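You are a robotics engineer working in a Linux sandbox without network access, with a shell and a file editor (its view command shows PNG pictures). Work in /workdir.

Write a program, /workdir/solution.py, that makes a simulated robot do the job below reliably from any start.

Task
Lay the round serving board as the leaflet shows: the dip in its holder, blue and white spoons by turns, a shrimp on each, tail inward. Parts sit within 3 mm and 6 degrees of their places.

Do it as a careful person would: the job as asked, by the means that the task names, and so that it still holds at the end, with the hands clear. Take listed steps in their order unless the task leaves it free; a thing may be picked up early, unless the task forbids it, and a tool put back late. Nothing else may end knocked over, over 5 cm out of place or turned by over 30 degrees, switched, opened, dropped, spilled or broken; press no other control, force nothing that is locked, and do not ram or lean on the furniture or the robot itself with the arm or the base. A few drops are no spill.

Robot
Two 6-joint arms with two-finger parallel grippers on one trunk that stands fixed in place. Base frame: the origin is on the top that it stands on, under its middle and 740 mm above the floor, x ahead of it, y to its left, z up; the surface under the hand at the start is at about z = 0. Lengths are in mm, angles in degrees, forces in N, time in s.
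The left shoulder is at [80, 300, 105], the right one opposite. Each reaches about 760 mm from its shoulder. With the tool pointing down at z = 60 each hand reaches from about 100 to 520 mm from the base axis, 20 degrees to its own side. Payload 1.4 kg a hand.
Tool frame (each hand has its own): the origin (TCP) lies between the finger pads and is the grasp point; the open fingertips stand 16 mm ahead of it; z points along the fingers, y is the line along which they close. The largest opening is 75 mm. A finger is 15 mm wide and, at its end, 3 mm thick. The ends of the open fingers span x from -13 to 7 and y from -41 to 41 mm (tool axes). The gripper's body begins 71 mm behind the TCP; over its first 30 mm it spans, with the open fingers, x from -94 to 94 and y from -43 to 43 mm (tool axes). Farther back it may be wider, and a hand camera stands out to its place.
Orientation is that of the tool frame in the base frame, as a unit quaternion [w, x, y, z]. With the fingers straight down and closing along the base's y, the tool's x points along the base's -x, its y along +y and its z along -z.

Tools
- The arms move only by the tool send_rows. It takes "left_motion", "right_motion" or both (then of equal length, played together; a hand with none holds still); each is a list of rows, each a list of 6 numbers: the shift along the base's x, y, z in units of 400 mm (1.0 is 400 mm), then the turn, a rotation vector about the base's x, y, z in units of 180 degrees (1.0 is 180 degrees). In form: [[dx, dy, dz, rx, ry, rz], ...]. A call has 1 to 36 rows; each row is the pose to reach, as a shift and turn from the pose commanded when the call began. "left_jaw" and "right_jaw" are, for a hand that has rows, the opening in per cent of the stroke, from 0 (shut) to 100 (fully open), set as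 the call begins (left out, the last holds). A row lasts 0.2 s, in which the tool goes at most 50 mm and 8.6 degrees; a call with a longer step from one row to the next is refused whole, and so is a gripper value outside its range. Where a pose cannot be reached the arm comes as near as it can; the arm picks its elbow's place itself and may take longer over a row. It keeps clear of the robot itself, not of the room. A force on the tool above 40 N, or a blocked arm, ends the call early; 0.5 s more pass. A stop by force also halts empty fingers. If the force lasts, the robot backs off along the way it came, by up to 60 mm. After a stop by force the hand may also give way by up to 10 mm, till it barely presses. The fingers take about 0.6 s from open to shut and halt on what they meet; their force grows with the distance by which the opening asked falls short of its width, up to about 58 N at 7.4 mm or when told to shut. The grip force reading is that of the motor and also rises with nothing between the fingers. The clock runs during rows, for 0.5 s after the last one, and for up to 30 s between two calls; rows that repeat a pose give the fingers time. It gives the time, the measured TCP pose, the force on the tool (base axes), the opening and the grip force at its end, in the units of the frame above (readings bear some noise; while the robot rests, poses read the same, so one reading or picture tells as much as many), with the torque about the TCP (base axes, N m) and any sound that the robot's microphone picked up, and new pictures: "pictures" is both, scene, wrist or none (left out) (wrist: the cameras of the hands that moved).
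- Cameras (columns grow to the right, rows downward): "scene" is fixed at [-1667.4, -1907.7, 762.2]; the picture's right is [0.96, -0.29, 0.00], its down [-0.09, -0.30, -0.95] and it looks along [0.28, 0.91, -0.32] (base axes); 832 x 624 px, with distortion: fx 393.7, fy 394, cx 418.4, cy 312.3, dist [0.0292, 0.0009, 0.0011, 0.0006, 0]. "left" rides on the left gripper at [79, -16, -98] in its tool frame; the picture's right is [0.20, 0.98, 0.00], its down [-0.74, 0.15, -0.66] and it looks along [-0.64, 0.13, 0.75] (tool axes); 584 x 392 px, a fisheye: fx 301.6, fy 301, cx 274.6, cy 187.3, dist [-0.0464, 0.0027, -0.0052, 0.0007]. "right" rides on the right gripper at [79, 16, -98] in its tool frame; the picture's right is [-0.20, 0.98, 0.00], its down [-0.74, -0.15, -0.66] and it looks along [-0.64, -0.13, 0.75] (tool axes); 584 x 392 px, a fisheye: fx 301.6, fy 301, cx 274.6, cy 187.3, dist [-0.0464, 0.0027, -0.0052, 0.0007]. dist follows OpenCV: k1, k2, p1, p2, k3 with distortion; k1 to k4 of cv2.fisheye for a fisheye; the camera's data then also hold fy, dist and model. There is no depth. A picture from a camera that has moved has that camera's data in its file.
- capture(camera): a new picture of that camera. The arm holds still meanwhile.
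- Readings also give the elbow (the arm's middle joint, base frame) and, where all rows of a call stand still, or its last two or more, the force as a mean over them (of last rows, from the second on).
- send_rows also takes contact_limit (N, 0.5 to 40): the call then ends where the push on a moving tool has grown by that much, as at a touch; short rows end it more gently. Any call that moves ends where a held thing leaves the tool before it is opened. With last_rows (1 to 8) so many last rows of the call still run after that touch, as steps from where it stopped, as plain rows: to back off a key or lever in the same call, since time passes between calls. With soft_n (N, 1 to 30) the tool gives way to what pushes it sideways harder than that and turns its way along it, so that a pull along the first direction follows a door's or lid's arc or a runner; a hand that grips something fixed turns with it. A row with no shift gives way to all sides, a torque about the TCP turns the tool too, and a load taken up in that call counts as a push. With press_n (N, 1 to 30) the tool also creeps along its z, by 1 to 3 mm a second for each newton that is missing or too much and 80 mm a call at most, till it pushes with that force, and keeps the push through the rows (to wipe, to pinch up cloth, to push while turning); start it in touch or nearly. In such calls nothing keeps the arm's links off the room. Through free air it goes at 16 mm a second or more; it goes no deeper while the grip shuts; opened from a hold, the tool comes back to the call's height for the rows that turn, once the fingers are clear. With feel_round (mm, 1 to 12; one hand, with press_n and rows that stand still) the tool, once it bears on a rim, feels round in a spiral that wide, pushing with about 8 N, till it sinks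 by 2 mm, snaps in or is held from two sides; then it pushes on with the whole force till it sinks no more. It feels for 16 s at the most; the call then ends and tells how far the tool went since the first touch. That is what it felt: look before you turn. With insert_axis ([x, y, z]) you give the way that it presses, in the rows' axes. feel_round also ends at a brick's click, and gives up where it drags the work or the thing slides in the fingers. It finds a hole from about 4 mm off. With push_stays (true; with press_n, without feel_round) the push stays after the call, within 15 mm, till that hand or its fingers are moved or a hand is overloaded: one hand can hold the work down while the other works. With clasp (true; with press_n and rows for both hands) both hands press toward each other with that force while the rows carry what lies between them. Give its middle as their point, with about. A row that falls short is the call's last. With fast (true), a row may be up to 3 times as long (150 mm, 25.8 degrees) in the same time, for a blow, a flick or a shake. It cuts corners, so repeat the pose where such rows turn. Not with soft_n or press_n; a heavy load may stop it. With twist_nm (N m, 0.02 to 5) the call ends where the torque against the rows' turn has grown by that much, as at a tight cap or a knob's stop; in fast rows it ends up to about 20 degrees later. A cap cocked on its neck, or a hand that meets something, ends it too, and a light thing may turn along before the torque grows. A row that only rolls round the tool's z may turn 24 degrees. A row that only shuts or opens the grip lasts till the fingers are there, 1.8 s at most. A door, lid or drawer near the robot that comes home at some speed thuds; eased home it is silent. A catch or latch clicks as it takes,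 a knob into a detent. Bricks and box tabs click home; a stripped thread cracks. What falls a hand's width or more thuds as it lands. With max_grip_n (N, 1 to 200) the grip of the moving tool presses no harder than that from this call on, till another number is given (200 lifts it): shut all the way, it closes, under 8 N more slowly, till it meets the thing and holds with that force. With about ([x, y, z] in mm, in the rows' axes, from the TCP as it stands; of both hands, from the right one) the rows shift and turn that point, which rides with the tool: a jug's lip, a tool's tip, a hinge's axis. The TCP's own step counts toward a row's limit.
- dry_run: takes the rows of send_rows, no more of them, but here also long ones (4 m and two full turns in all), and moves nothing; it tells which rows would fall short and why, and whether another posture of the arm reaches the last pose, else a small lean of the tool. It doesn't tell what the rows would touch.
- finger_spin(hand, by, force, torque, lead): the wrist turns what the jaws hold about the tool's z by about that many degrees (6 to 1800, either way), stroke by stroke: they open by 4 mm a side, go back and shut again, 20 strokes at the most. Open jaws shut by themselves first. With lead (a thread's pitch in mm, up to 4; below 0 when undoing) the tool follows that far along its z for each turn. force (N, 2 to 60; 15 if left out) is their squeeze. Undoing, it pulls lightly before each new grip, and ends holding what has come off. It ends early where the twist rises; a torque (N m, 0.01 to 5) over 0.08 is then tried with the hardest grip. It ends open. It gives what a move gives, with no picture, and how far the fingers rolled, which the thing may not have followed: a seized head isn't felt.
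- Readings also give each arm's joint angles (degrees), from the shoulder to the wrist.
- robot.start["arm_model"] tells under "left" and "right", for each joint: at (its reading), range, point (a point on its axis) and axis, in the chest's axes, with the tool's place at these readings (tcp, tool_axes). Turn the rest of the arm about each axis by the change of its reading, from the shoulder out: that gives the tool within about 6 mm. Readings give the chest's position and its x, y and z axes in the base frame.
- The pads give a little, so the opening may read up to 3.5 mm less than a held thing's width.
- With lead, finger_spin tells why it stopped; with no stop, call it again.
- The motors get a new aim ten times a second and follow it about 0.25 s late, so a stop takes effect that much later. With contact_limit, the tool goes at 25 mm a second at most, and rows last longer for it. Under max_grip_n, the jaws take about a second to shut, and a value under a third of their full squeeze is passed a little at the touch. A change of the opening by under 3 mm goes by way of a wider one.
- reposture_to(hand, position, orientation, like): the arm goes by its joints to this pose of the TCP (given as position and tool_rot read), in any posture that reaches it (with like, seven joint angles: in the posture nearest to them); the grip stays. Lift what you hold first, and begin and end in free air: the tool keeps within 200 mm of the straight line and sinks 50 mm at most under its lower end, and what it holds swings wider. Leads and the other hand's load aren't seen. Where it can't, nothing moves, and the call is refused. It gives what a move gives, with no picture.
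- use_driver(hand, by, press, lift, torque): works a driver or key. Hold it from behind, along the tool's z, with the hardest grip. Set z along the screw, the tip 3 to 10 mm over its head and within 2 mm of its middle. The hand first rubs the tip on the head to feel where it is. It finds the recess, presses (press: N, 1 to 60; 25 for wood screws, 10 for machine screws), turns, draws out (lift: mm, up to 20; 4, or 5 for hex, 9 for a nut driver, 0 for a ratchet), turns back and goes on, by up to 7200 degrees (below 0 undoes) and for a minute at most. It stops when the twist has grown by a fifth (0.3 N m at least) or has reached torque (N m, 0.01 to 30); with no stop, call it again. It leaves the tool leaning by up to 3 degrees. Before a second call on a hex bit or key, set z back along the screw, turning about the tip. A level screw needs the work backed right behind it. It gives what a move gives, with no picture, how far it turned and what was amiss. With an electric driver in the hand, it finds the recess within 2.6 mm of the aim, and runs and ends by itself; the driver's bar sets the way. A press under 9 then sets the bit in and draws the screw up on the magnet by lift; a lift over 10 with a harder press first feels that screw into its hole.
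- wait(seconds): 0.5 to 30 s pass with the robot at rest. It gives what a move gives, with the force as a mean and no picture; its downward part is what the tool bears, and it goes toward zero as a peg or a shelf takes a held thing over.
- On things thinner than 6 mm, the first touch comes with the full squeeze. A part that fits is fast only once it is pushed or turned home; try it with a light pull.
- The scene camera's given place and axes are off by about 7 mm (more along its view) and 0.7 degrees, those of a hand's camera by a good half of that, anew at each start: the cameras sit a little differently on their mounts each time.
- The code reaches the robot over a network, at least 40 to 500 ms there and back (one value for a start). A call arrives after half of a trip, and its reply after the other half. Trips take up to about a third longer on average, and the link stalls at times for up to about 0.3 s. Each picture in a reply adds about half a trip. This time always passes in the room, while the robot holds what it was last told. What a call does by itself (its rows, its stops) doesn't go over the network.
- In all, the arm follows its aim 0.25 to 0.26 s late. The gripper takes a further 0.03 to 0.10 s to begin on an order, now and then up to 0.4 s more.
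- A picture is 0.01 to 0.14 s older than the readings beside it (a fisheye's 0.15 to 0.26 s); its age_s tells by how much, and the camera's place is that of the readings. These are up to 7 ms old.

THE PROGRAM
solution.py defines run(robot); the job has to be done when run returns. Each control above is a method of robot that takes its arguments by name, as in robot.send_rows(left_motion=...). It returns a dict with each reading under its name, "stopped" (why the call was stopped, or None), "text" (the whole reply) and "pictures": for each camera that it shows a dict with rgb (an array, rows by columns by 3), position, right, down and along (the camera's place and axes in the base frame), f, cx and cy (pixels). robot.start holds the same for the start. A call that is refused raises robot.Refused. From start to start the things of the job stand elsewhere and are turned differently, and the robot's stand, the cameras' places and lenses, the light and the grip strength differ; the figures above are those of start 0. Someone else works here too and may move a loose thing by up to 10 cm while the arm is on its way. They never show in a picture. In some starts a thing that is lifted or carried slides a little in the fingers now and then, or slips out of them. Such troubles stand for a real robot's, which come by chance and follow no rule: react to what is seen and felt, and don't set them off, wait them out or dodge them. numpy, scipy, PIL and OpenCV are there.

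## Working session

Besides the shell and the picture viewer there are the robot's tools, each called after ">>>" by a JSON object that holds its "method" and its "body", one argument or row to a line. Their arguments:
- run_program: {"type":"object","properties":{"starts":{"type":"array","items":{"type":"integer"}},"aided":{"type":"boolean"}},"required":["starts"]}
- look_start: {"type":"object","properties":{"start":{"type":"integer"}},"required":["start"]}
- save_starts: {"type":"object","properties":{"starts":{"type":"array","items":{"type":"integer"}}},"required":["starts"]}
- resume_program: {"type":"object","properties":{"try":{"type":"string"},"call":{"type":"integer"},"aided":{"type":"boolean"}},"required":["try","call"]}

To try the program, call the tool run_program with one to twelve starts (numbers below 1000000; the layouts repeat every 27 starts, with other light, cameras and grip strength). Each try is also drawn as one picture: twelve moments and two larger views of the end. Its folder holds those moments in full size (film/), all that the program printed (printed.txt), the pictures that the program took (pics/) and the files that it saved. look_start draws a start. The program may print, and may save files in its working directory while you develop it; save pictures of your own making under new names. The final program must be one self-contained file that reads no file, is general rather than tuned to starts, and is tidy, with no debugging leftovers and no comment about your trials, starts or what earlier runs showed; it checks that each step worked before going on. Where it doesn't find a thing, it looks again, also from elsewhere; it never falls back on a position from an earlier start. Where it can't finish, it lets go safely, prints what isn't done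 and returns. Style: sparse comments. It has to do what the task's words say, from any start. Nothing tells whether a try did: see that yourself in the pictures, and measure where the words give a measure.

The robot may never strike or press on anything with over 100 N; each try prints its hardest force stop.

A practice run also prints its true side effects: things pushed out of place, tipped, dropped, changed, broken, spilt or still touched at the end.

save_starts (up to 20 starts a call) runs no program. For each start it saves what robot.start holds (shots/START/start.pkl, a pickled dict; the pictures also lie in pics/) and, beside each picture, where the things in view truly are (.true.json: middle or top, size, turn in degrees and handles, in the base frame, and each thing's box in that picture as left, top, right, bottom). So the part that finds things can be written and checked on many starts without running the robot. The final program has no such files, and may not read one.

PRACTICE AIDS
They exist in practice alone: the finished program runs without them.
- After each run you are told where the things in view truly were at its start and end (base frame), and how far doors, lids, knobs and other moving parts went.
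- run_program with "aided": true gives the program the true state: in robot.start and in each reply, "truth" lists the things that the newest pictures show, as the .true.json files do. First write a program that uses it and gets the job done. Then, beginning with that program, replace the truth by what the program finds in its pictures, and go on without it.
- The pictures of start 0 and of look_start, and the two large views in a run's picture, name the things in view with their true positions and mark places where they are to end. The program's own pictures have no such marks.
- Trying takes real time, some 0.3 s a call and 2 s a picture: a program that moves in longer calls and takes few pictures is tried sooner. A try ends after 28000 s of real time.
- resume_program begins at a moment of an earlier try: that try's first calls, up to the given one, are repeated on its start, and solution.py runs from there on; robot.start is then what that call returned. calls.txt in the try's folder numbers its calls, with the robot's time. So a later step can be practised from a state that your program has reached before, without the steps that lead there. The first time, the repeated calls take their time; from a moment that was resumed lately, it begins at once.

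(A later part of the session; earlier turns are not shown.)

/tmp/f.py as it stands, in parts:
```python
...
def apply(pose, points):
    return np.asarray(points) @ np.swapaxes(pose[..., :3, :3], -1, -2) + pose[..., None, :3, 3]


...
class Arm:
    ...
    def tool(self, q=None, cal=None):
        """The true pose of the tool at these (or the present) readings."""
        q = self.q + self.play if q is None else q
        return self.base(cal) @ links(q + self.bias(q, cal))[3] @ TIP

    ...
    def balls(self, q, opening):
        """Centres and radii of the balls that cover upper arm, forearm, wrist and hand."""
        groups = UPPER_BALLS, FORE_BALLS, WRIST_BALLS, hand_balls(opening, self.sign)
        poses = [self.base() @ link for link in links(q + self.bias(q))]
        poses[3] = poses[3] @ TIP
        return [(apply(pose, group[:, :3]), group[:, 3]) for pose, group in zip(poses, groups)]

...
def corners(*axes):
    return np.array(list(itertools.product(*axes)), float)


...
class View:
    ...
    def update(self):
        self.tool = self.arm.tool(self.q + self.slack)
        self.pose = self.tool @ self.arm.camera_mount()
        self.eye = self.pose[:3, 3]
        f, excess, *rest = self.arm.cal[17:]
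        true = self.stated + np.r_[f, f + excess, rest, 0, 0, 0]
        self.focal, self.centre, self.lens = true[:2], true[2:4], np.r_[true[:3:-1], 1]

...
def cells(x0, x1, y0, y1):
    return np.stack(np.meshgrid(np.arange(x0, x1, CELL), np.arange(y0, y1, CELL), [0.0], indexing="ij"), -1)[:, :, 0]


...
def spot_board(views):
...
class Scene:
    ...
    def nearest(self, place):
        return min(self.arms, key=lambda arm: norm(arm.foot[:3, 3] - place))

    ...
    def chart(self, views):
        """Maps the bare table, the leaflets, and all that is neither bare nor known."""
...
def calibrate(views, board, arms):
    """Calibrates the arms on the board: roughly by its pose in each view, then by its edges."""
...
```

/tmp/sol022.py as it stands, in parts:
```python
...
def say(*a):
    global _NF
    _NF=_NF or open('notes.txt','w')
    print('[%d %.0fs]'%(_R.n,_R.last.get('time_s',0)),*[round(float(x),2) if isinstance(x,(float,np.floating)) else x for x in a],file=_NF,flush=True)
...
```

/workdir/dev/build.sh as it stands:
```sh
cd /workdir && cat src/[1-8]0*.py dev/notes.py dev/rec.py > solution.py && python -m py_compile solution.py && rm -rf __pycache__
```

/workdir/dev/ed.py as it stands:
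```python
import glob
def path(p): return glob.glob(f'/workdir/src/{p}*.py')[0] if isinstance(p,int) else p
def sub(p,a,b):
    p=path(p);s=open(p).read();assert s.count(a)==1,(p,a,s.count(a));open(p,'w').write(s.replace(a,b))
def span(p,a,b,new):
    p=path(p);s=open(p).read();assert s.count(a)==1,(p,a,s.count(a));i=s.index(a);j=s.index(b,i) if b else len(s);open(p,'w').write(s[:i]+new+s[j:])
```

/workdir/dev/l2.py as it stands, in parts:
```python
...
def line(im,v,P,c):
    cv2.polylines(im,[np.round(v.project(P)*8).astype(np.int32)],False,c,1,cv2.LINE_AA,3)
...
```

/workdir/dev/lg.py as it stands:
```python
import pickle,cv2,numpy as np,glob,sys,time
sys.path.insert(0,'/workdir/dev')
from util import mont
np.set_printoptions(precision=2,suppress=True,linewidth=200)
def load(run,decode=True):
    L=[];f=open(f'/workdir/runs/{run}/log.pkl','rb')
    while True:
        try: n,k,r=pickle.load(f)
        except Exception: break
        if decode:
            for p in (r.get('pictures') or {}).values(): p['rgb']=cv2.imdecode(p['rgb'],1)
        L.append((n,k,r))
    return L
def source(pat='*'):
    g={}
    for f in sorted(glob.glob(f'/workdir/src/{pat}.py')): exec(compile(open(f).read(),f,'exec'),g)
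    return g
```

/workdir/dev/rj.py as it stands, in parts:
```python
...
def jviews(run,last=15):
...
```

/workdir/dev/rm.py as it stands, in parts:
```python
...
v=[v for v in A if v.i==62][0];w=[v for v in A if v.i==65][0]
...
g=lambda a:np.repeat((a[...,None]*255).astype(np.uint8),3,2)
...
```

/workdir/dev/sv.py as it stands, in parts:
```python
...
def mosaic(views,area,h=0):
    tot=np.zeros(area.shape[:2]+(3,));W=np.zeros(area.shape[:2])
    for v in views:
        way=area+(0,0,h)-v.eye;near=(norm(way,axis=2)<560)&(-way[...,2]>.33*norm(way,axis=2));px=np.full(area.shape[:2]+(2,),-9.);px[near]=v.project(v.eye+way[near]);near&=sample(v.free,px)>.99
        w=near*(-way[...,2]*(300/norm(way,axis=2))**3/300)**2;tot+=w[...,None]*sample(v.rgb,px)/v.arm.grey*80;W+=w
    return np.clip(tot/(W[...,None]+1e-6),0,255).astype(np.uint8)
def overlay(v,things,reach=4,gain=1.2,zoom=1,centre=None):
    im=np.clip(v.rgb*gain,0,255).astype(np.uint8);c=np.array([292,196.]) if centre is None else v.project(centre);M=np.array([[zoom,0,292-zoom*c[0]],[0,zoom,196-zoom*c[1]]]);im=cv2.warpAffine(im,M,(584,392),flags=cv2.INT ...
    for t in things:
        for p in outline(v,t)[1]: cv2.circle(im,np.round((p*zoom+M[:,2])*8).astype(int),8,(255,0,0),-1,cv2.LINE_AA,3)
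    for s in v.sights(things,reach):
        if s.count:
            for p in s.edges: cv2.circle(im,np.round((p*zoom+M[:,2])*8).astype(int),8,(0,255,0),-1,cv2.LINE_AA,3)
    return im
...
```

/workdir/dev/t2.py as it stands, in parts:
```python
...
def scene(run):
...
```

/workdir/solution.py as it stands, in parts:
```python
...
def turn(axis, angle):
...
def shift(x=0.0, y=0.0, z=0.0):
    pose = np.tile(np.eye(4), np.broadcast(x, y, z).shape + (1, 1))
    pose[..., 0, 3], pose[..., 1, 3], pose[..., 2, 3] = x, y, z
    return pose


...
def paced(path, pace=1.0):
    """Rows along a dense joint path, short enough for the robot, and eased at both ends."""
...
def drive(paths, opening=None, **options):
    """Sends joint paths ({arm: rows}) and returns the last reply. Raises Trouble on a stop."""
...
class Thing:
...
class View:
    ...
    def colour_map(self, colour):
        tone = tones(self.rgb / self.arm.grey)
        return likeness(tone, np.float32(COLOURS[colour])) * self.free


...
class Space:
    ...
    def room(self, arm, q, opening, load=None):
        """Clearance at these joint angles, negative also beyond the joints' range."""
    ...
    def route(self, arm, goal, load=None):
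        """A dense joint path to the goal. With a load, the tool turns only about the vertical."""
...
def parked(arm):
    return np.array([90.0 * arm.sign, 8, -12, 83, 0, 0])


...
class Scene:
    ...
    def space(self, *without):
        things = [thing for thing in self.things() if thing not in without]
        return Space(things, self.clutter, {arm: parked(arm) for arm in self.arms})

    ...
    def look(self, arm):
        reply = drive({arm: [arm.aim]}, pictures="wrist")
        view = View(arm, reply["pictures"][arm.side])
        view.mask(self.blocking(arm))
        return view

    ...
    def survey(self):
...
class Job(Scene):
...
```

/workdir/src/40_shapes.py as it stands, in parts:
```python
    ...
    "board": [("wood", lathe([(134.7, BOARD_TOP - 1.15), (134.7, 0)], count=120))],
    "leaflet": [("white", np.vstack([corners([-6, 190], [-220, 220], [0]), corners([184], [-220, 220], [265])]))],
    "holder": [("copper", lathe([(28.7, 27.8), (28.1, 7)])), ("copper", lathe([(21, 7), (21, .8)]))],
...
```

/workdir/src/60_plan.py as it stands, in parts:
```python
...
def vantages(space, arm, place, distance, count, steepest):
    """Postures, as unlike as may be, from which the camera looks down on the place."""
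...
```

View /tmp/m.png

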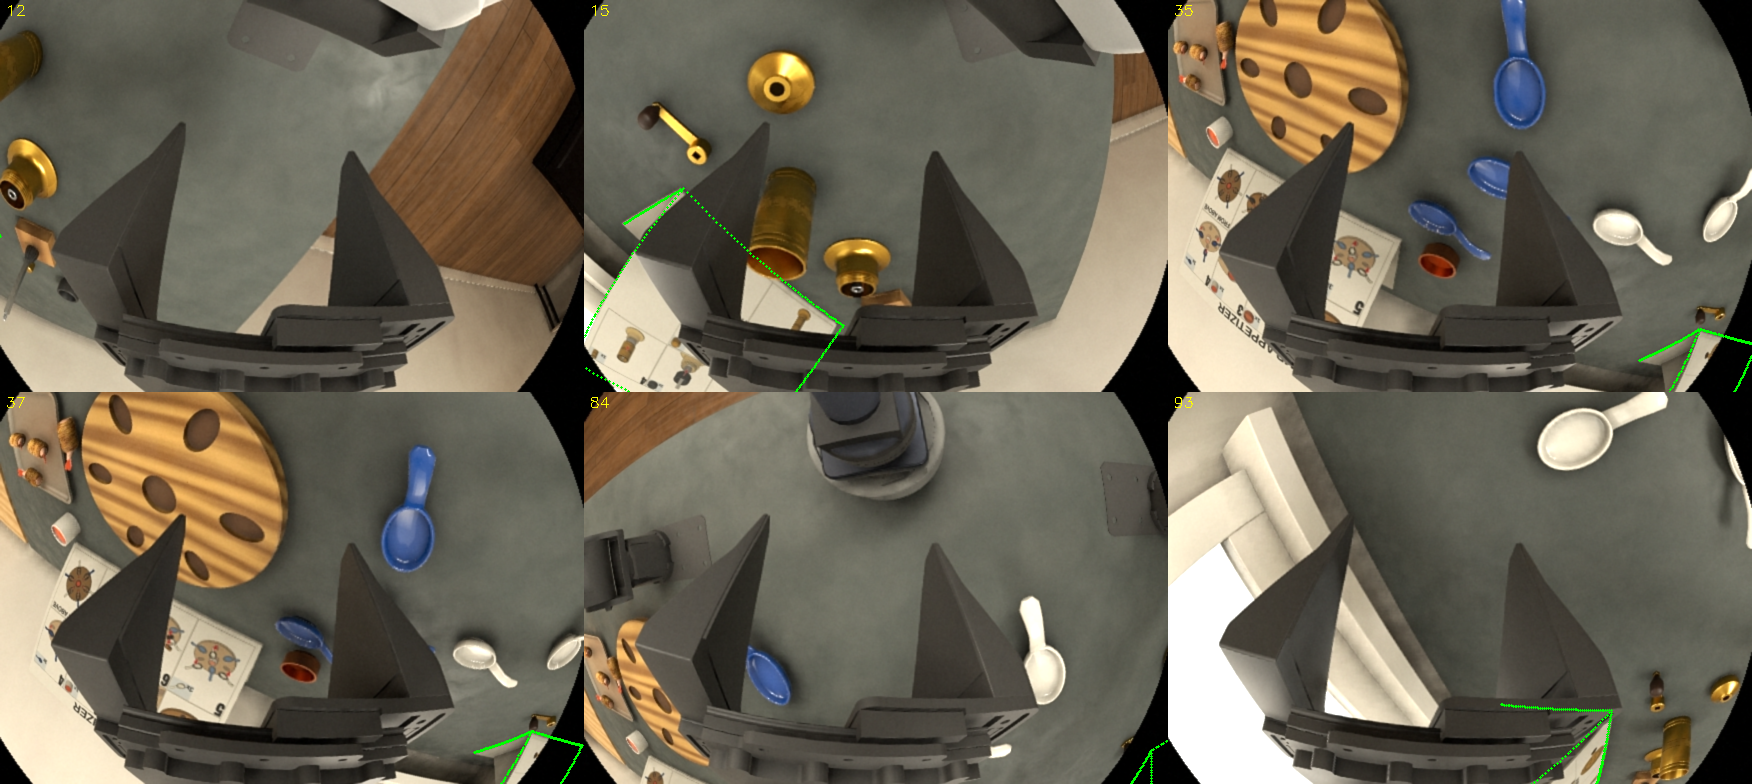

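View /tmp/m2.png

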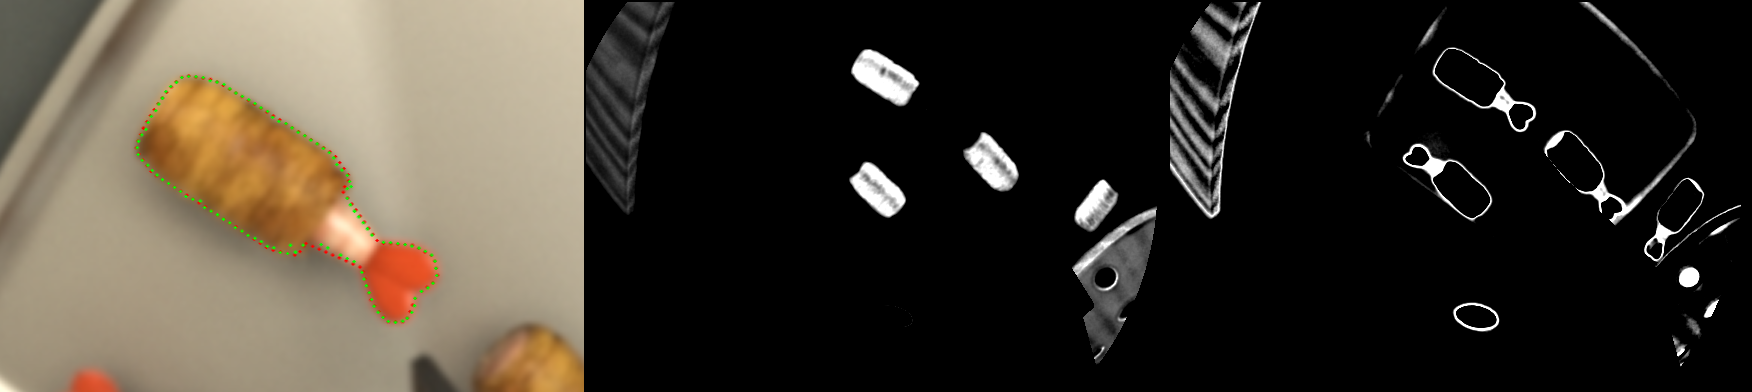

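```bash
cd /workdir/dev; cat >> rm.py <<'E'
T=[Thing('shrimp',shift(x,y,17.5)@turn(2,a)@shift(13.5)) for x,y,a in ((286,-740,-87),(287,-643,-96),(360,-720,82))]
print(w.q,v.q)
cv2.imwrite('/tmp/m2.png',np.hstack([overlay(w,T)[...,::-1],g(w.colour_map('crust')),g(w.free)]))
E
python rm.py | tail -1; cat rec.py; sh build.sh; cd ..; cat >> solution.py <<'E'

def _work(self):
    self.survey()
    a=self.arms[0];sp=self.space();path=sp.route(a,parked(a));say('route',len(path),sp.room(a,path,75).round());rows=paced(path);say(rows)
    drive({a:rows});self.look(a);a.robot.capture(camera='scene')
Job.work=_work
Job.finish=lambda self:0
E
```

```text
[-77.5   35.22 -18.37  49.61  15.91  91.04] [-49.24  37.15 -27.94  67.3  -17.91 -95.26]


import pickle as _pk, time as _tm
class _Rec:
    def __init__(s, robot):
        s._r = robot; s.start = robot.start; s.Refused = robot.Refused; s.t0 = _tm.time(); s.n = s.np = 0
        s.seen = []; s.last = robot.start; s.f = open('log.pkl', 'wb'); s.put('start', {}, robot.start)
    def put(s, name, kw, r):
        r = dict(r); s.seen += r.get('truth') or []
        if r.get('pictures'):
            s.np += len(r['pictures'])
            r['pictures'] = {c: {**p, 'rgb': cv2.imencode('.png', p['rgb'], [cv2.IMWRITE_PNG_COMPRESSION, 1])[1]} for c, p in r['pictures'].items()}
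        _pk.dump((name, kw, r), s.f); s.f.flush()
    def __getattr__(s, name):
        def call(**kw):
            r = getattr(s._r, name)(**kw); s.n += 1; s.last = r; s.put(name, kw, r); return r
        return call
_run = run
def run(robot):
    global _R
    _R = _Rec(robot)
    try: _run(_R)
    finally: print('real %.0f s, cpu %.0f s, %d pics' % (_tm.time() - _R.t0, _tm.process_time(), _R.np))
```

View /tmp/m2.png

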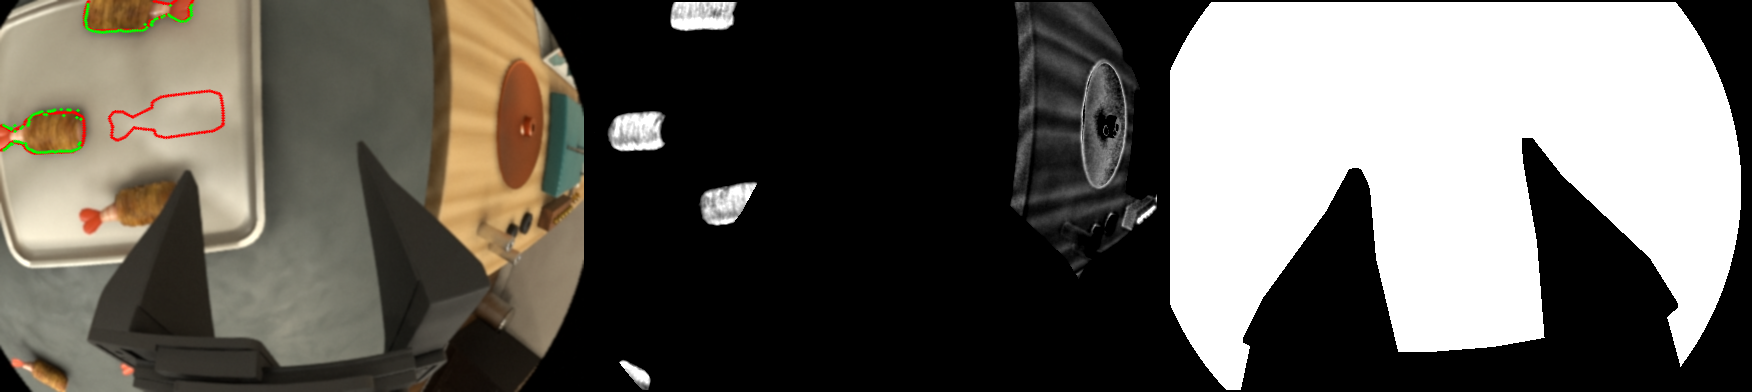

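>>> {"method": "run_program", "body": {
  "starts": [2005],
  "aided": true
}}

```text
start 2005: the program ran to its end; ended at 153 s after 52 calls; force stops 0; side effects: none; picture: runs/042_start2005/film.png
truly, at the start (base frame, mm): round serving board middle [275.0, -377.0, 12.0], turned -87.0 degrees; blue tasting spoon middle [184.0, -155.0, 17.0], turned -159.0 degrees; baked kataifi shrimp middle [45.0, -536.0, 14.0], turned -132.0 degrees; white tasting spoon middle [190.0, 118.0, 17.0], turned -161.0 degrees; baked kataifi shrimp middle [66.0, -693.0, 14.0], turned -99.0 degrees; blue tasting spoon middle [303.0, -104.0, 17.0], turned 88.0 degrees; baked kataifi shrimp middle [286.0, -646.0, 18.0], turned -96.0 degrees; white tasting spoon middle [292.0, 41.0, 17.0], turned 92.0 degrees; baked kataifi shrimp middle [284.0, -742.0, 18.0], turned -87.0 degrees; blue tasting spoon middle [404.0, -153.0, 17.0], turned 85.0 degrees; baked kataifi shrimp middle [259.0, -553.0, 14.0], turned -171.0 degrees; white tasting spoon middle [428.0, -8.0, 17.0], turned -160.0 degrees; baked kataifi shrimp middle [357.0, -723.0, 18.0], turned 82.0 degrees; copper dip holder middle [485.0, -149.0, 14.0], turned -162.0 degrees; pepper dip cup middle [450.0, -621.0, 21.0], turned -121.0 degrees; brass crank middle [367.0, 338.0, 17.0], turned -78.0 degrees
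truly, at the end (base frame, mm): round serving board middle [275.0, -377.0, 12.0], turned -87.0 degrees; baked kataifi shrimp middle [45.0, -536.0, 14.0], turned -132.0 degrees; white tasting spoon middle [190.0, 118.0, 17.0], turned -161.0 degrees; baked kataifi shrimp middle [66.0, -693.0, 14.0], turned -99.0 degrees; baked kataifi shrimp middle [286.0, -646.0, 18.0], turned -96.0 degrees; white tasting spoon middle [292.0, 41.0, 17.0], turned 92.0 degrees; baked kataifi shrimp middle [284.0, -742.0, 18.0], turned -87.0 degrees; blue tasting spoon middle [404.0, -153.0, 17.0], turned 85.0 degrees; baked kataifi shrimp middle [259.0, -553.0, 14.0], turned -171.0 degrees; white tasting spoon middle [428.0, -8.0, 17.0], turned -160.0 degrees; baked kataifi shrimp middle [357.0, -723.0, 18.0], turned 82.0 degrees; copper dip holder middle [485.0, -149.0, 14.0], turned -162.0 degrees; pepper dip cup middle [450.0, -621.0, 21.0], turned -121.0 degrees; aluminium oven tray middle [285.0, -695.0, 6.0], turned -90.0 degrees; flanged mill foot middle [290.0, 610.0, 26.0], turned -90.0 degrees; brass barrel middle [300.0, 460.0, 50.0], turned -90.0 degrees
real 171 s, cpu 67 s, 45 pics
```

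```bash
cd /workdir; sh dev/build.sh; python - <<'E' >> solution.py
import pickle,numpy as np
C=pickle.load(open('/tmp/cal2005.pkl','rb'))
print('_C=',[[np.asarray(x).tolist() for x in c] for c in C])
print('''
def _work(self):
    for a,(c,m,g) in zip(self.arms,_C): a.cal,a.mount,a.grey=np.array(c),np.array(m),np.float32(g)
    a=self.arms[0];a.robot.capture(camera='scene');say(a.q,a.robot.start['text'])
    if abs(a.q-parked(a)).max()<5: return
    self.leaflets=[Thing('leaflet',shift(424,628)@turn(2,1)),Thing('leaflet',shift(508,-420)@turn(2,1))]
    sp=self.space();path=sp.route(a,parked(a));say('route',len(path),sp.room(a,path,75).round());rows=paced(path);say(np.c_[rows,a.tool(rows)[:,:3,3]])
    say('straight',sp.room(a,np.linspace(a.aim,parked(a),40),75).round())
    drive({a:rows});a.robot.capture(camera='scene')
Job.work=_work
Job.finish=lambda self:0
''')
E
```

```text
(no output)
```

>>> {"method": "resume_program", "body": {
  "try": "040_start2005",
  "call": 71,
  "aided": true
}}

```text
start 2005: the program ran to its end; ended at 276 s after 3 calls; force stops 0; side effects: pm leaflet was pushed out of place; picture: runs/043_start2005/film.png
truly, at the start (base frame, mm): round serving board middle [275.0, -377.0, 12.0], turned -87.0 degrees; blue tasting spoon middle [184.0, -155.0, 17.0], turned -159.0 degrees; baked kataifi shrimp middle [45.0, -536.0, 14.0], turned -132.0 degrees; white tasting spoon middle [190.0, 118.0, 17.0], turned -161.0 degrees; baked kataifi shrimp middle [66.0, -693.0, 14.0], turned -99.0 degrees; blue tasting spoon middle [303.0, -104.0, 17.0], turned 88.0 degrees; baked kataifi shrimp middle [286.0, -646.0, 18.0], turned -96.0 degrees; white tasting spoon middle [292.0, 41.0, 17.0], turned 92.0 degrees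; baked kataifi shrimp middle [284.0, -742.0, 18.0], turned -87.0 degrees; blue tasting spoon middle [404.0, -153.0, 17.0], turned 85.0 degrees; baked kataifi shrimp middle [259.0, -553.0, 14.0], turned -171.0 degrees; white tasting spoon middle [428.0, -8.0, 17.0], turned -160.0 degrees; baked kataifi shrimp middle [357.0, -723.0, 18.0], turned 82.0 degrees; copper dip holder middle [485.0, -149.0, 14.0], turned -162.0 degrees; pepper dip cup middle [450.0, -621.0, 21.0], turned -121.0 degrees; brass crank middle [367.0, 338.0, 17.0], turned -78.0 degrees
truly, at the end (base frame, mm): round serving board middle [275.0, -377.0, 12.0], turned -87.0 degrees; blue tasting spoon middle [184.0, -155.0, 17.0], turned -159.0 degrees; baked kataifi shrimp middle [45.0, -536.0, 14.0], turned -132.0 degrees; baked kataifi shrimp middle [66.0, -693.0, 14.0], turned -99.0 degrees; baked kataifi shrimp middle [286.0, -646.0, 18.0], turned -96.0 degrees; white tasting spoon middle [292.0, 41.0, 17.0], turned 92.0 degrees; baked kataifi shrimp middle [226.0, -710.0, 18.0], turned -86.0 degrees; blue tasting spoon middle [404.0, -153.0, 17.0], turned 85.0 degrees; baked kataifi shrimp middle [259.0, -553.0, 14.0], turned -171.0 degrees; white tasting spoon middle [428.0, -8.0, 17.0], turned -160.0 degrees; baked kataifi shrimp middle [357.0, -723.0, 18.0], turned 82.0 degrees; copper dip holder middle [485.0, -149.0, 14.0], turned -162.0 degrees; pepper dip cup middle [450.0, -621.0, 21.0], turned -121.0 degrees; flanged mill foot middle [290.0, 610.0, 26.0], turned -90.0 degrees; brass barrel middle [300.0, 460.0, 50.0], turned -90.0 degrees; steel spindle middle [300.0, 760.0, 84.0], turned -90.0 degrees
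real 5 s, cpu 1 s, 3 pics
```

>>> {"method": "resume_program", "body": {
  "try": "040_start2005",
  "call": 72,
  "aided": true
}}

```text
start 2005: the program ran to its end; ended at 290 s after 1 calls; force stops 0; side effects: pm leaflet was pushed out of place; picture: runs/044_start2005/film.png
truly, at the start (base frame, mm): round serving board middle [275.0, -377.0, 12.0], turned -87.0 degrees; blue tasting spoon middle [184.0, -155.0, 17.0], turned -159.0 degrees; baked kataifi shrimp middle [45.0, -536.0, 14.0], turned -132.0 degrees; white tasting spoon middle [190.0, 118.0, 17.0], turned -161.0 degrees; baked kataifi shrimp middle [66.0, -693.0, 14.0], turned -99.0 degrees; blue tasting spoon middle [303.0, -104.0, 17.0], turned 88.0 degrees; baked kataifi shrimp middle [286.0, -646.0, 18.0], turned -96.0 degrees; white tasting spoon middle [292.0, 41.0, 17.0], turned 92.0 degrees; baked kataifi shrimp middle [284.0, -742.0, 18.0], turned -87.0 degrees; blue tasting spoon middle [404.0, -153.0, 17.0], turned 85.0 degrees; baked kataifi shrimp middle [259.0, -553.0, 14.0], turned -171.0 degrees; white tasting spoon middle [428.0, -8.0, 17.0], turned -160.0 degrees; baked kataifi shrimp middle [357.0, -723.0, 18.0], turned 82.0 degrees; copper dip holder middle [485.0, -149.0, 14.0], turned -162.0 degrees; pepper dip cup middle [450.0, -621.0, 21.0], turned -121.0 degrees; brass crank middle [367.0, 338.0, 17.0], turned -78.0 degrees
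truly, at the end (base frame, mm): round serving board middle [275.0, -377.0, 12.0], turned -87.0 degrees; blue tasting spoon middle [184.0, -155.0, 17.0], turned -159.0 degrees; baked kataifi shrimp middle [45.0, -536.0, 14.0], turned -132.0 degrees; baked kataifi shrimp middle [66.0, -693.0, 14.0], turned -99.0 degrees; baked kataifi shrimp middle [286.0, -646.0, 18.0], turned -96.0 degrees; white tasting spoon middle [292.0, 41.0, 17.0], turned 92.0 degrees; baked kataifi shrimp middle [226.0, -710.0, 18.0], turned -86.0 degrees; blue tasting spoon middle [404.0, -153.0, 17.0], turned 85.0 degrees; baked kataifi shrimp middle [259.0, -553.0, 14.0], turned -171.0 degrees; white tasting spoon middle [428.0, -8.0, 17.0], turned -160.0 degrees; baked kataifi shrimp middle [357.0, -723.0, 18.0], turned 82.0 degrees; copper dip holder middle [485.0, -149.0, 14.0], turned -162.0 degrees; pepper dip cup middle [450.0, -621.0, 21.0], turned -121.0 degrees; flanged mill foot middle [290.0, 610.0, 26.0], turned -90.0 degrees; brass barrel middle [300.0, 460.0, 50.0], turned -90.0 degrees; steel spindle middle [300.0, 760.0, 84.0], turned -90.0 degrees
real 1 s, cpu 1 s, 1 pics
```

```bash
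cd /workdir; cat runs/043_start2005/notes.txt | cut -c1-400; ls runs/043_start2005/pics runs/044_start2005/pics runs/043_start2005/film| tail -40; python - <<'E'
import cv2,glob,numpy as np
fs=['runs/040_start2005/pics/000_scene.png']+sorted(glob.glob('runs/043_start2005/pics/*scene.png'))+sorted(glob.glob('runs/044_start2005/pics/*scene.png'))
out=[]
for f in fs:
    im=cv2.imread(f)
    c=im[150:290,590:720]
    c=cv2.resize(c,None,fx=3,fy=3,interpolation=cv2.INTER_CUBIC)
    for k in range(0,420,60):
        cv2.line(c,(k,0),(k,420),(255,0,0),1); cv2.line(c,(0,k),(390,k),(255,0,0),1)
    cv2.putText(c,f[5:],(5,15),0,0.5,(0,0,255),1)
    out.append(c)
cv2.imwrite('/tmp/m.png',np.hstack(out))
E
```

```text
[1 0s] [-28.8  39.1 -43.3  65.9  -0.1 -79.6] time_s: 270.0
left_position: [506.4, 4.6, 172.5]
left_tool_rot: [0.142, -0.415, 0.876, -0.199]
left_ft_force: [-2.7, 1.2, -2.6]
left_mean force: [-3.12, 1.34, -1.61]
left_torque: [0.01, -0.01, -0.03]
left_gripper_width: 75.0
left_gripper_force: 0.1
left_joint angles: [28.8, 39.1, 0.0, 46.7, 65.9, 89.9, 79.6]
left_elbow: [223.0, 210.1, 309.9]
right_position: [58.3, -602.2, 197.7]
right_tool_rot: [0.065, 0.702, 0.706, -0.069]
right_ft_force: [-0.6, -1.9, 0.8]
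right_mean force: [0.02, -1.3, 0.31]
right_torque: [-0.03, 0.07, 0.02]
right_gripper_width: 75.0
right_gripper_force: 0.1
right_joint angles: [-90.1, 8.5, 0.0, 77.7, 82.8, 90.3, -0.5]
right_elbow: [60.0, -358.9, 366.1]
left joints allow a turn about the tool's z of: [30.0, -30.0]
chest position: [-0.1, -0.0, 105.0]
chest axes: [[1.0, 0.0, 0.0], [0.0, 1.0, 0.0], [0.0, 0.0, 1.0]]
[1 0s] route 56 [38. 38. 38. 38. 38. 38. 38. 38. 38. 38. 38. 38. 38. 38. 38. 38. 38. 38. 38. 38. 38. 32. 36. 38. 37. 38. 38. 38. 38. 38. 38. 38. 38. 38. 38. 38. 38. 38. 38. 38. 38. 38. 38. 38. 38. 38. 38. 38. 38.
 38. 38. 38. 38. 38. 38. 38.]
[1 0s] [[-26.9  38.5 -42.5  66.1  -0.5 -78.4 508.   33.3 161.9]
 [-22.2  36.9 -40.5  66.6  -1.5 -75.4 517.5  72.4 163.2]
 [-17.5  35.5 -38.7  67.2  -2.4 -72.4 523.7 112.2 164.4]
 [-12.6  34.1 -37.   67.9  -3.1 -69.3 526.6 152.3 165.7]
 [ -7.8  32.7 -35.4  68.8  -3.8 -66.1 526.1 192.4 167. ]
 [ -2.8  31.3 -33.9  69.7  -4.4 -62.8 522.2 232.4 168.3]
 [  2.2  30.  -32.4  70.6  -4.9 -59.5 514.9 271.8 169.6]
 [  7.3  28.7 -31.   71.6  -5.3 -56.1 504.1 310.4 170.9]
 [ 12.4  27.4 -29.7  72.7  -5.6 -52.6 489.9 347.9 172.2]
 [ 17.6  26.1 -28.3  73.8  -5.7 -49.  472.3 383.9 173.6]
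 [ 23.   24.7 -27.   74.8  -5.8 -45.4 451.6 418.1 175. ]
 [ 28.3  23.4 -25.8  75.9  -5.7 -41.8 427.7 450.2 176.4]
 [ 33.8  22.1 -24.5  76.9  -5.6 -38.  401.  479.8 177.8]
 [ 39.4  20.7 -23.2  77.9  -5.3 -34.2 371.5 506.7 179.3]
 [ 45.1  19.4 -21.9  78.8  -4.9 -30.4 339.5 530.4 180.8]
 [ 50.9  17.9 -20.6  79.7  -4.5 -26.4 305.3 550.9 182.3]
 [ 56.7  16.5 -19.3  80.5  -3.9 -22.5 269.2 567.7 183.8]
 [ 62.7  15.  -18.   81.2  -3.3 -18.4 231.6 580.6 185.4]
 [ 68.8  13.5 -16.7  81.8  -2.6 -14.3 193.  589.4 186.9]
 [ 75.1  11.9 -15.3  82.3  -1.8 -10.  153.6 594.  188.6]
 [ 81.5  10.2 -13.9  82.7  -1.1  -5.7 113.9 594.1 190.2]
 [ 88.    8.5 -12.4  83.   -0.2  -1.4  74.7 589.6 191.9]
 [ 90.    8.  -12.   83.   -0.    0.   62.8 587.4 192.4]]
[1 0s] straight [38. 38. 38. 38. 38. 38. 38. 38. 38. 38. 38. 38. 31. 31. 33. 25. 29. 38. 38. 38. 38. 38. 38. 38. 38. 38. 38. 38. 38. 38. 38. 38. 38. 38. 38. 38. 38. 38. 38. 38.]
runs/043_start2005/film:
00_0s.png
01_13s.png
02_36s.png
03_51s.png
04_65s.png
05_82s.png
06_100s.png
07_144s.png
08_186s.png
09_229s.png
10_270s.png
11_276s.png

runs/043_start2005/pics:
094_left.json
094_left.png
095_scene.json
095_scene.png
097_scene.json
097_scene.png

runs/044_start2005/pics:
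098_scene.json
098_scene.png
```

View /tmp/m.png

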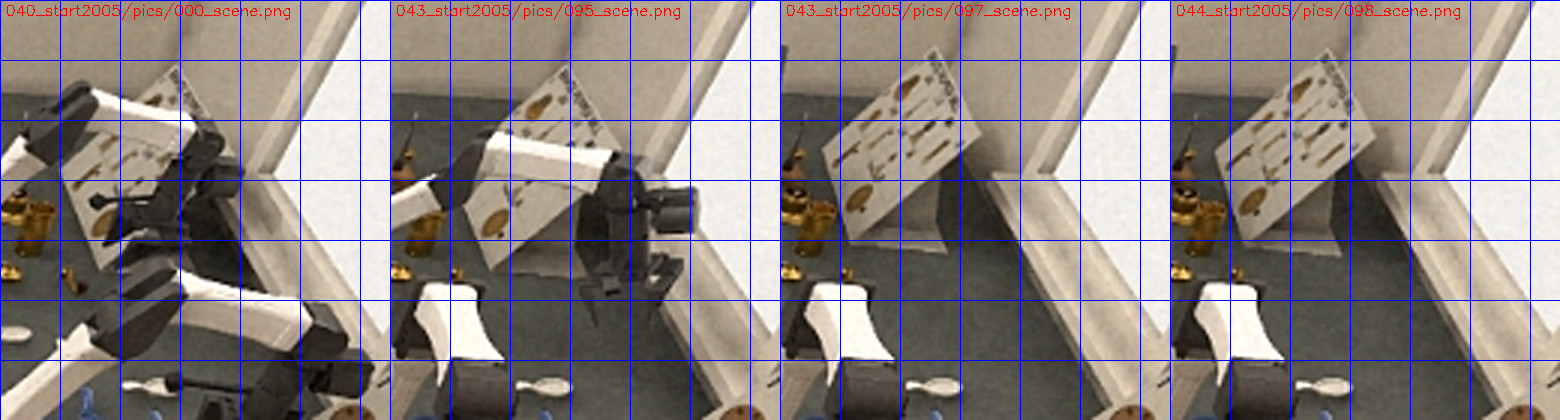

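```bash
cd /workdir/dev; cat > rn.py <<'E'
from sv import *
import json,glob
L=load('043_start2005',False)
for n,k,r in L:
    print([t for t in r.get('truth') or [] if 'leaflet' in t['name']])
seen=set()
for f in glob.glob('/workdir/shots/*/pics/*.true.json'):
    j=json.load(open(f));j=j if isinstance(j,list) else j.get('things',j)
    for t in j:
        if 'leaflet' in t['name'] and t['name'] not in seen: seen.add(t['name']);print(f,t)
out=[]
for f,P in (('095',(424,628)),('097',(424,628)),('097',(424,780))):
    j=json.load(open(f'/workdir/runs/043_start2005/pics/{f}_scene.json'));im=cv2.imread(f'/workdir/runs/043_start2005/pics/{f}_scene.png')
    Rm=np.stack([j['right'],j['down'],j['along']]);K=np.array([[j['f'],0,j['cx']],[0,j['fy'],j['cy']],[0,0,1]])
    pr=lambda X:cv2.projectPoints((X-j['position'])@Rm.T,np.zeros(3),np.zeros(3),K,np.array(j['dist']))[0][:,0]
    c=cv2.resize(im[150:400,590:790],None,fx=3,fy=3,interpolation=cv2.INTER_CUBIC)
    for p in (P,(508,-420)):
        T=Thing('leaflet',shift(*p)@turn(2,1));Q=apply(T.pose,T.points)
        for a,b in ((0,1),(0,2),(0,4),(1,5),(4,5),(2,4)):
            u,v=np.round((pr(Q[[a,b]])-(590,150))*3+1).astype(int);cv2.line(c,u,v,(0,255,0))
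    out.append(c)
cv2.imwrite('/tmp/m.png',np.hstack(out))
print(L[2][2]['text'][:400])
E
python rn.py
```

```text
[]
[]
[]
[]
/workdir/shots/3/pics/000_scene.true.json {'name': 'leaflet', 'centre': [599.0, 230.0, 133.0], 'size': [420.0, 193.0, 265.0], 'yaw': -90.0, 'tilt': 0, 'foot_top_z': [0.0, 265.0], 'box': [613, 208, 706, 275]}
time_s: 275.8
left_position: [65.1, 603.6, 196.6]
left_tool_rot: [-0.068, 0.711, -0.697, -0.064]
left_ft_force: [0.7, 2.1, 1.3]
left_torque: [-0.01, -0.01, 0.04]
left_gripper_width: 75.0
left_gripper_force: 0.0
left_joint angles: [-89.3, 9.1, 0.0, 77.3, 82.9, 89.9, 1.8]
left_elbow: [61.0, 361.9, 366.1]
right_position: [58.3, -602.0, 197.7]
right_tool_rot: [0.065, 0.702, 0.706, -0.069]
right_ft_for
```

View /tmp/m.png

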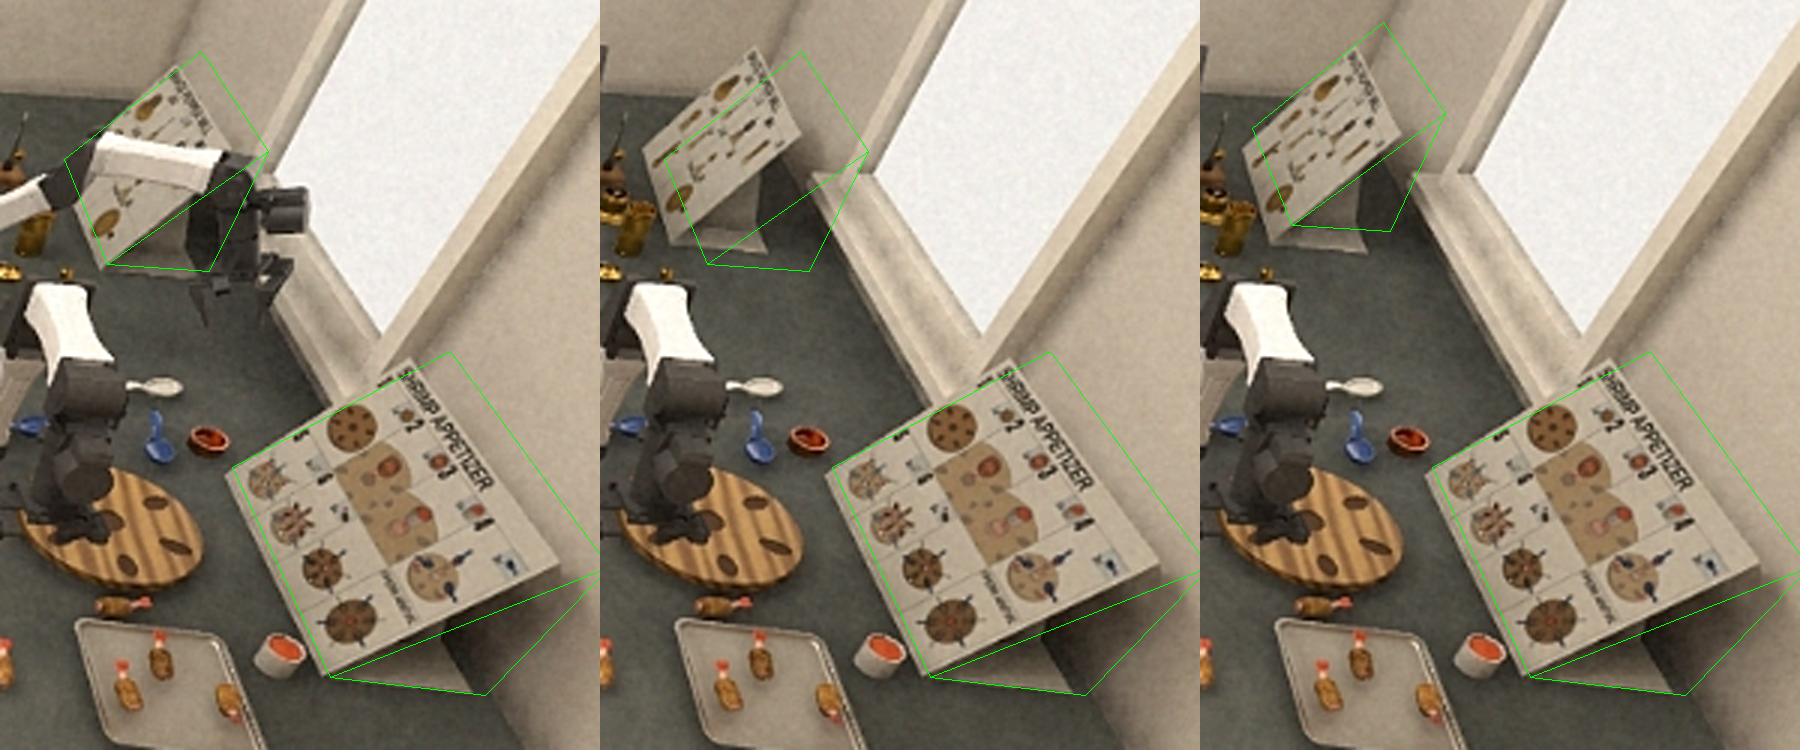

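```bash
cd /workdir/dev; rm -rf ../old/src_040; cp -r ../src ../old/src_040; cat > a.py <<'E'
from ed import *
sub(40,'''    "leaflet": [("white", np.vstack([corners([-6, 190], [-220, 220], [0]), corners([184], [-220, 220], [265])]))],''','''    "leaflet": [("white", np.vstack([corners([x, 190], [-220, 220], [z]) for x, z in ((-6, 0), (132, 268))]))],''')
E
python a.py; cat fk2.py; cat fk.sh; cat > ro.py <<'E'
from rj import *
area=cells(300,900,-900,900);out=[]
for run,last in (('040_start2005',93),('040_start2002',60),('040_start2011',60),('040_start2003',60)):
    S,A=jviews(run,last)
    if last==93:
        for a,(c,m,g) in zip(S.arms,pickle.load(open('/tmp/cal2005.pkl','rb'))): a.cal,a.mount,a.grey=c,m,g
        for v in A: v.update()
        S.chart(A[:38]);sp=S.space()
        for y in (-840,-700,-140,0,140,280):
            a=S.nearest(np.array([580.,y,15]))
            print(y,[round(max((c[:,0]+r).max() for c,r in a.balls(q,75))) for q in vantages(sp,a,np.array([580.,y,15]),220,2)])
    else:
        S.board=Thing('board',spot_board(A[:22]));calibrate(A[:36],S.board,S.arms);A=A[:36]
    m=mosaic(A,area).copy();m[100,::3]=(255,0,0);out.append(m[::-1,::-1,::-1])
cv2.imwrite('/tmp/m.png',cv2.resize(np.vstack([np.hstack(out[:2]),np.hstack(out[2:])]),None,fx=1.7,fy=1.7))
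E
time python ro.py
```

```text
"""fake runs on surveyed scenes with extreme wrist offsets: fk2.py variant layouts"""
from fake import *
OFF=[(5.3,3,4),(-4.5,-3,-4),(5,-4,-5),(-4.5,4,5),(0,0,0)]
class K(J):
    def survey(s):
        P,B,L,s.bare,s.clutter,C=pickle.load(open(f'scenes/{s.no}.pkl','rb'))
        s.parts=[Thing(*p) for p in P];s.board=Thing('board',B);s.leaflets=[Thing(*p) for p in L]
        for a,c in zip(s.arms,C): a.cal=c.copy();a.cal[3:6]=OFF[s.var]
def go(no,var,cls=K):
    r=Fake(pickle.load(open(f'/workdir/shots/{no}/start.pkl','rb')));j=r.job=cls(r);j.no=no;j.var=var;out=[]
    for a in j.arms: a.q=a.aim=r.q[a.side]=parked(a)
    def note(w,*a):
        if os.environ.get('V'): print(w,*a)
        if w=='make room': out.append('ROOM %.0f %s'%(a[0],a[1][:2].round()))
        if w==' draw out': out.append('OUT')
        if w==' prod': out.append('PROD')
        if w=='TROUBLE': out.append('!!'+a[0][-22:])
        if w==' deliver' and a[0] is None: out.append(j.load.kind[0]+j.arm.side[0].upper())
    G['note']=note;t=time.time()
    try: j.work();j.finish()
    except Trouble: pass
    except Exception: traceback.print_exc(limit=-2)
    print(no,var,len(j.board.riders),*out[:25],'cpu %.0f'%(time.time()-t),flush=True)
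if __name__=='__main__':
    for no in map(int,sys.argv[2:]): go(no,int(sys.argv[1]))
cd /workdir/dev; export OMP_NUM_THREADS=1 OPENBLAS_NUM_THREADS=1
(python fake.py $(seq 0 2 26) > /tmp/f0.txt 2>&1 &  python fake.py $(seq 1 2 26) > /tmp/f1.txt 2>&1; wait); cat /tmp/f0.txt /tmp/f1.txt | sort -n | uniq | cut -c1-200Traceback (most recent call last):
  File "/workdir/dev/ro.py", line 11, in <module>
    print(y,[round(max((c[:,0]+r).max() for c,r in a.balls(q,75))) for q in vantages(sp,a,np.array([580.,y,15]),220,2)])
                                                                            ~~~~~~~~^^^^^^^^^^^^^^^^^^^^^^^^^^^^^^^^^^
TypeError: vantages() missing 1 required positional argument: 'steepest'

real	0m4.258s
user	0m4.383s
sys	0m0.344s
```

View /tmp/m.png

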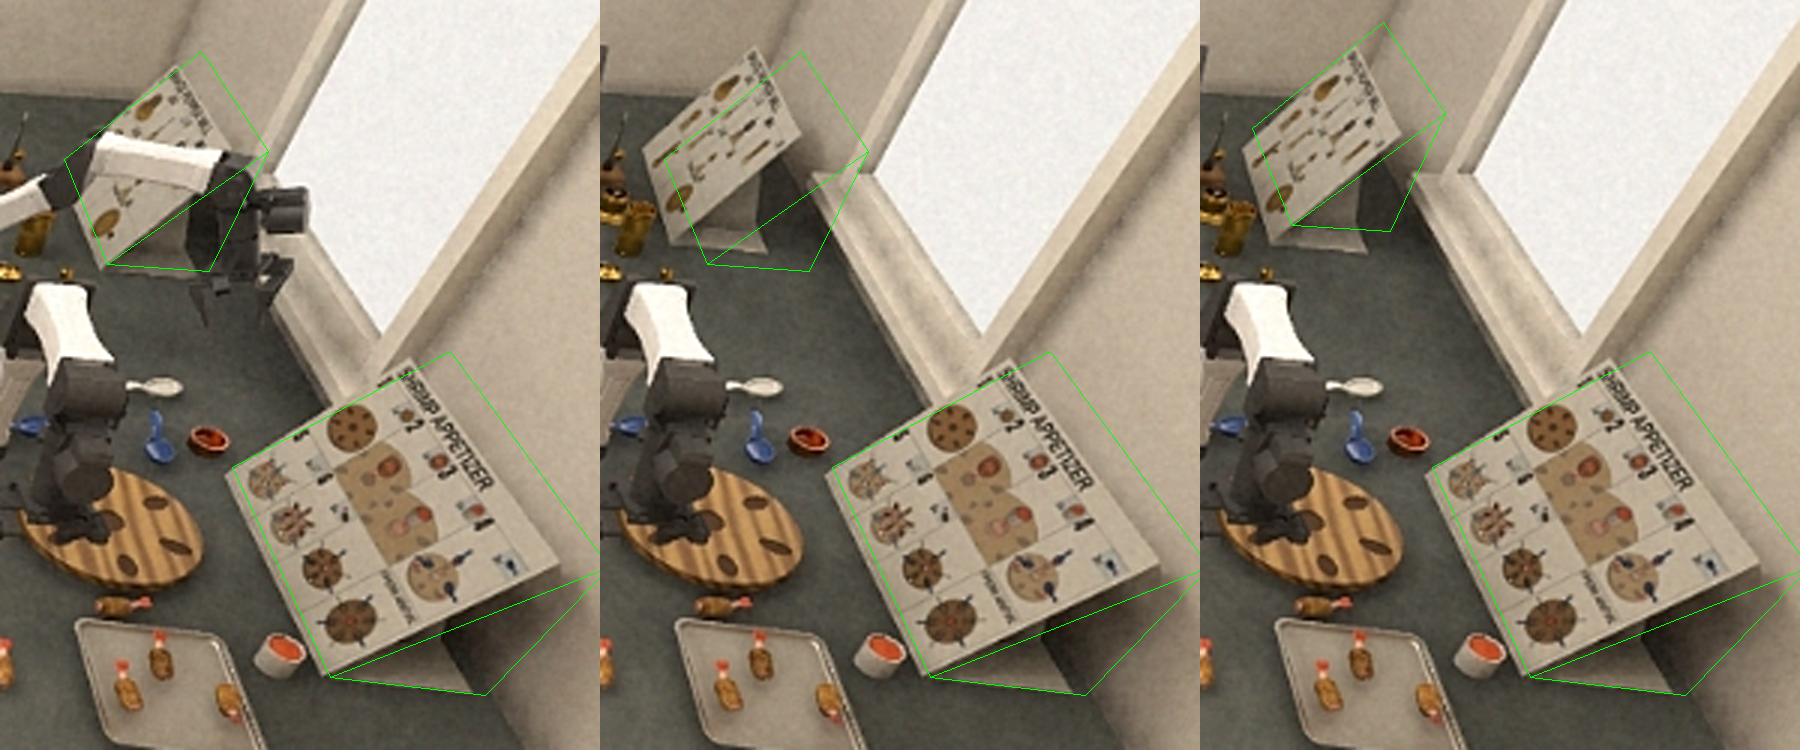

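```bash
cd /workdir/dev; export OMP_NUM_THREADS=1 OPENBLAS_NUM_THREADS=1; (nohup python fk2.py 4 $(seq 0 26) > /tmp/f4.txt 2>&1 &) ; sed -i 's/220,2)\])/220,2,1.)])/' ro.py; time python ro.py; cat /tmp/f4.txt
```

```text
-840 []
-700 [545, 546]
-140 [572, 576]
0 [608, 555]
140 [622, 640]
280 [602, 648]
real	0m30.291s
user	0m29.033s
sys	0m0.633s
```

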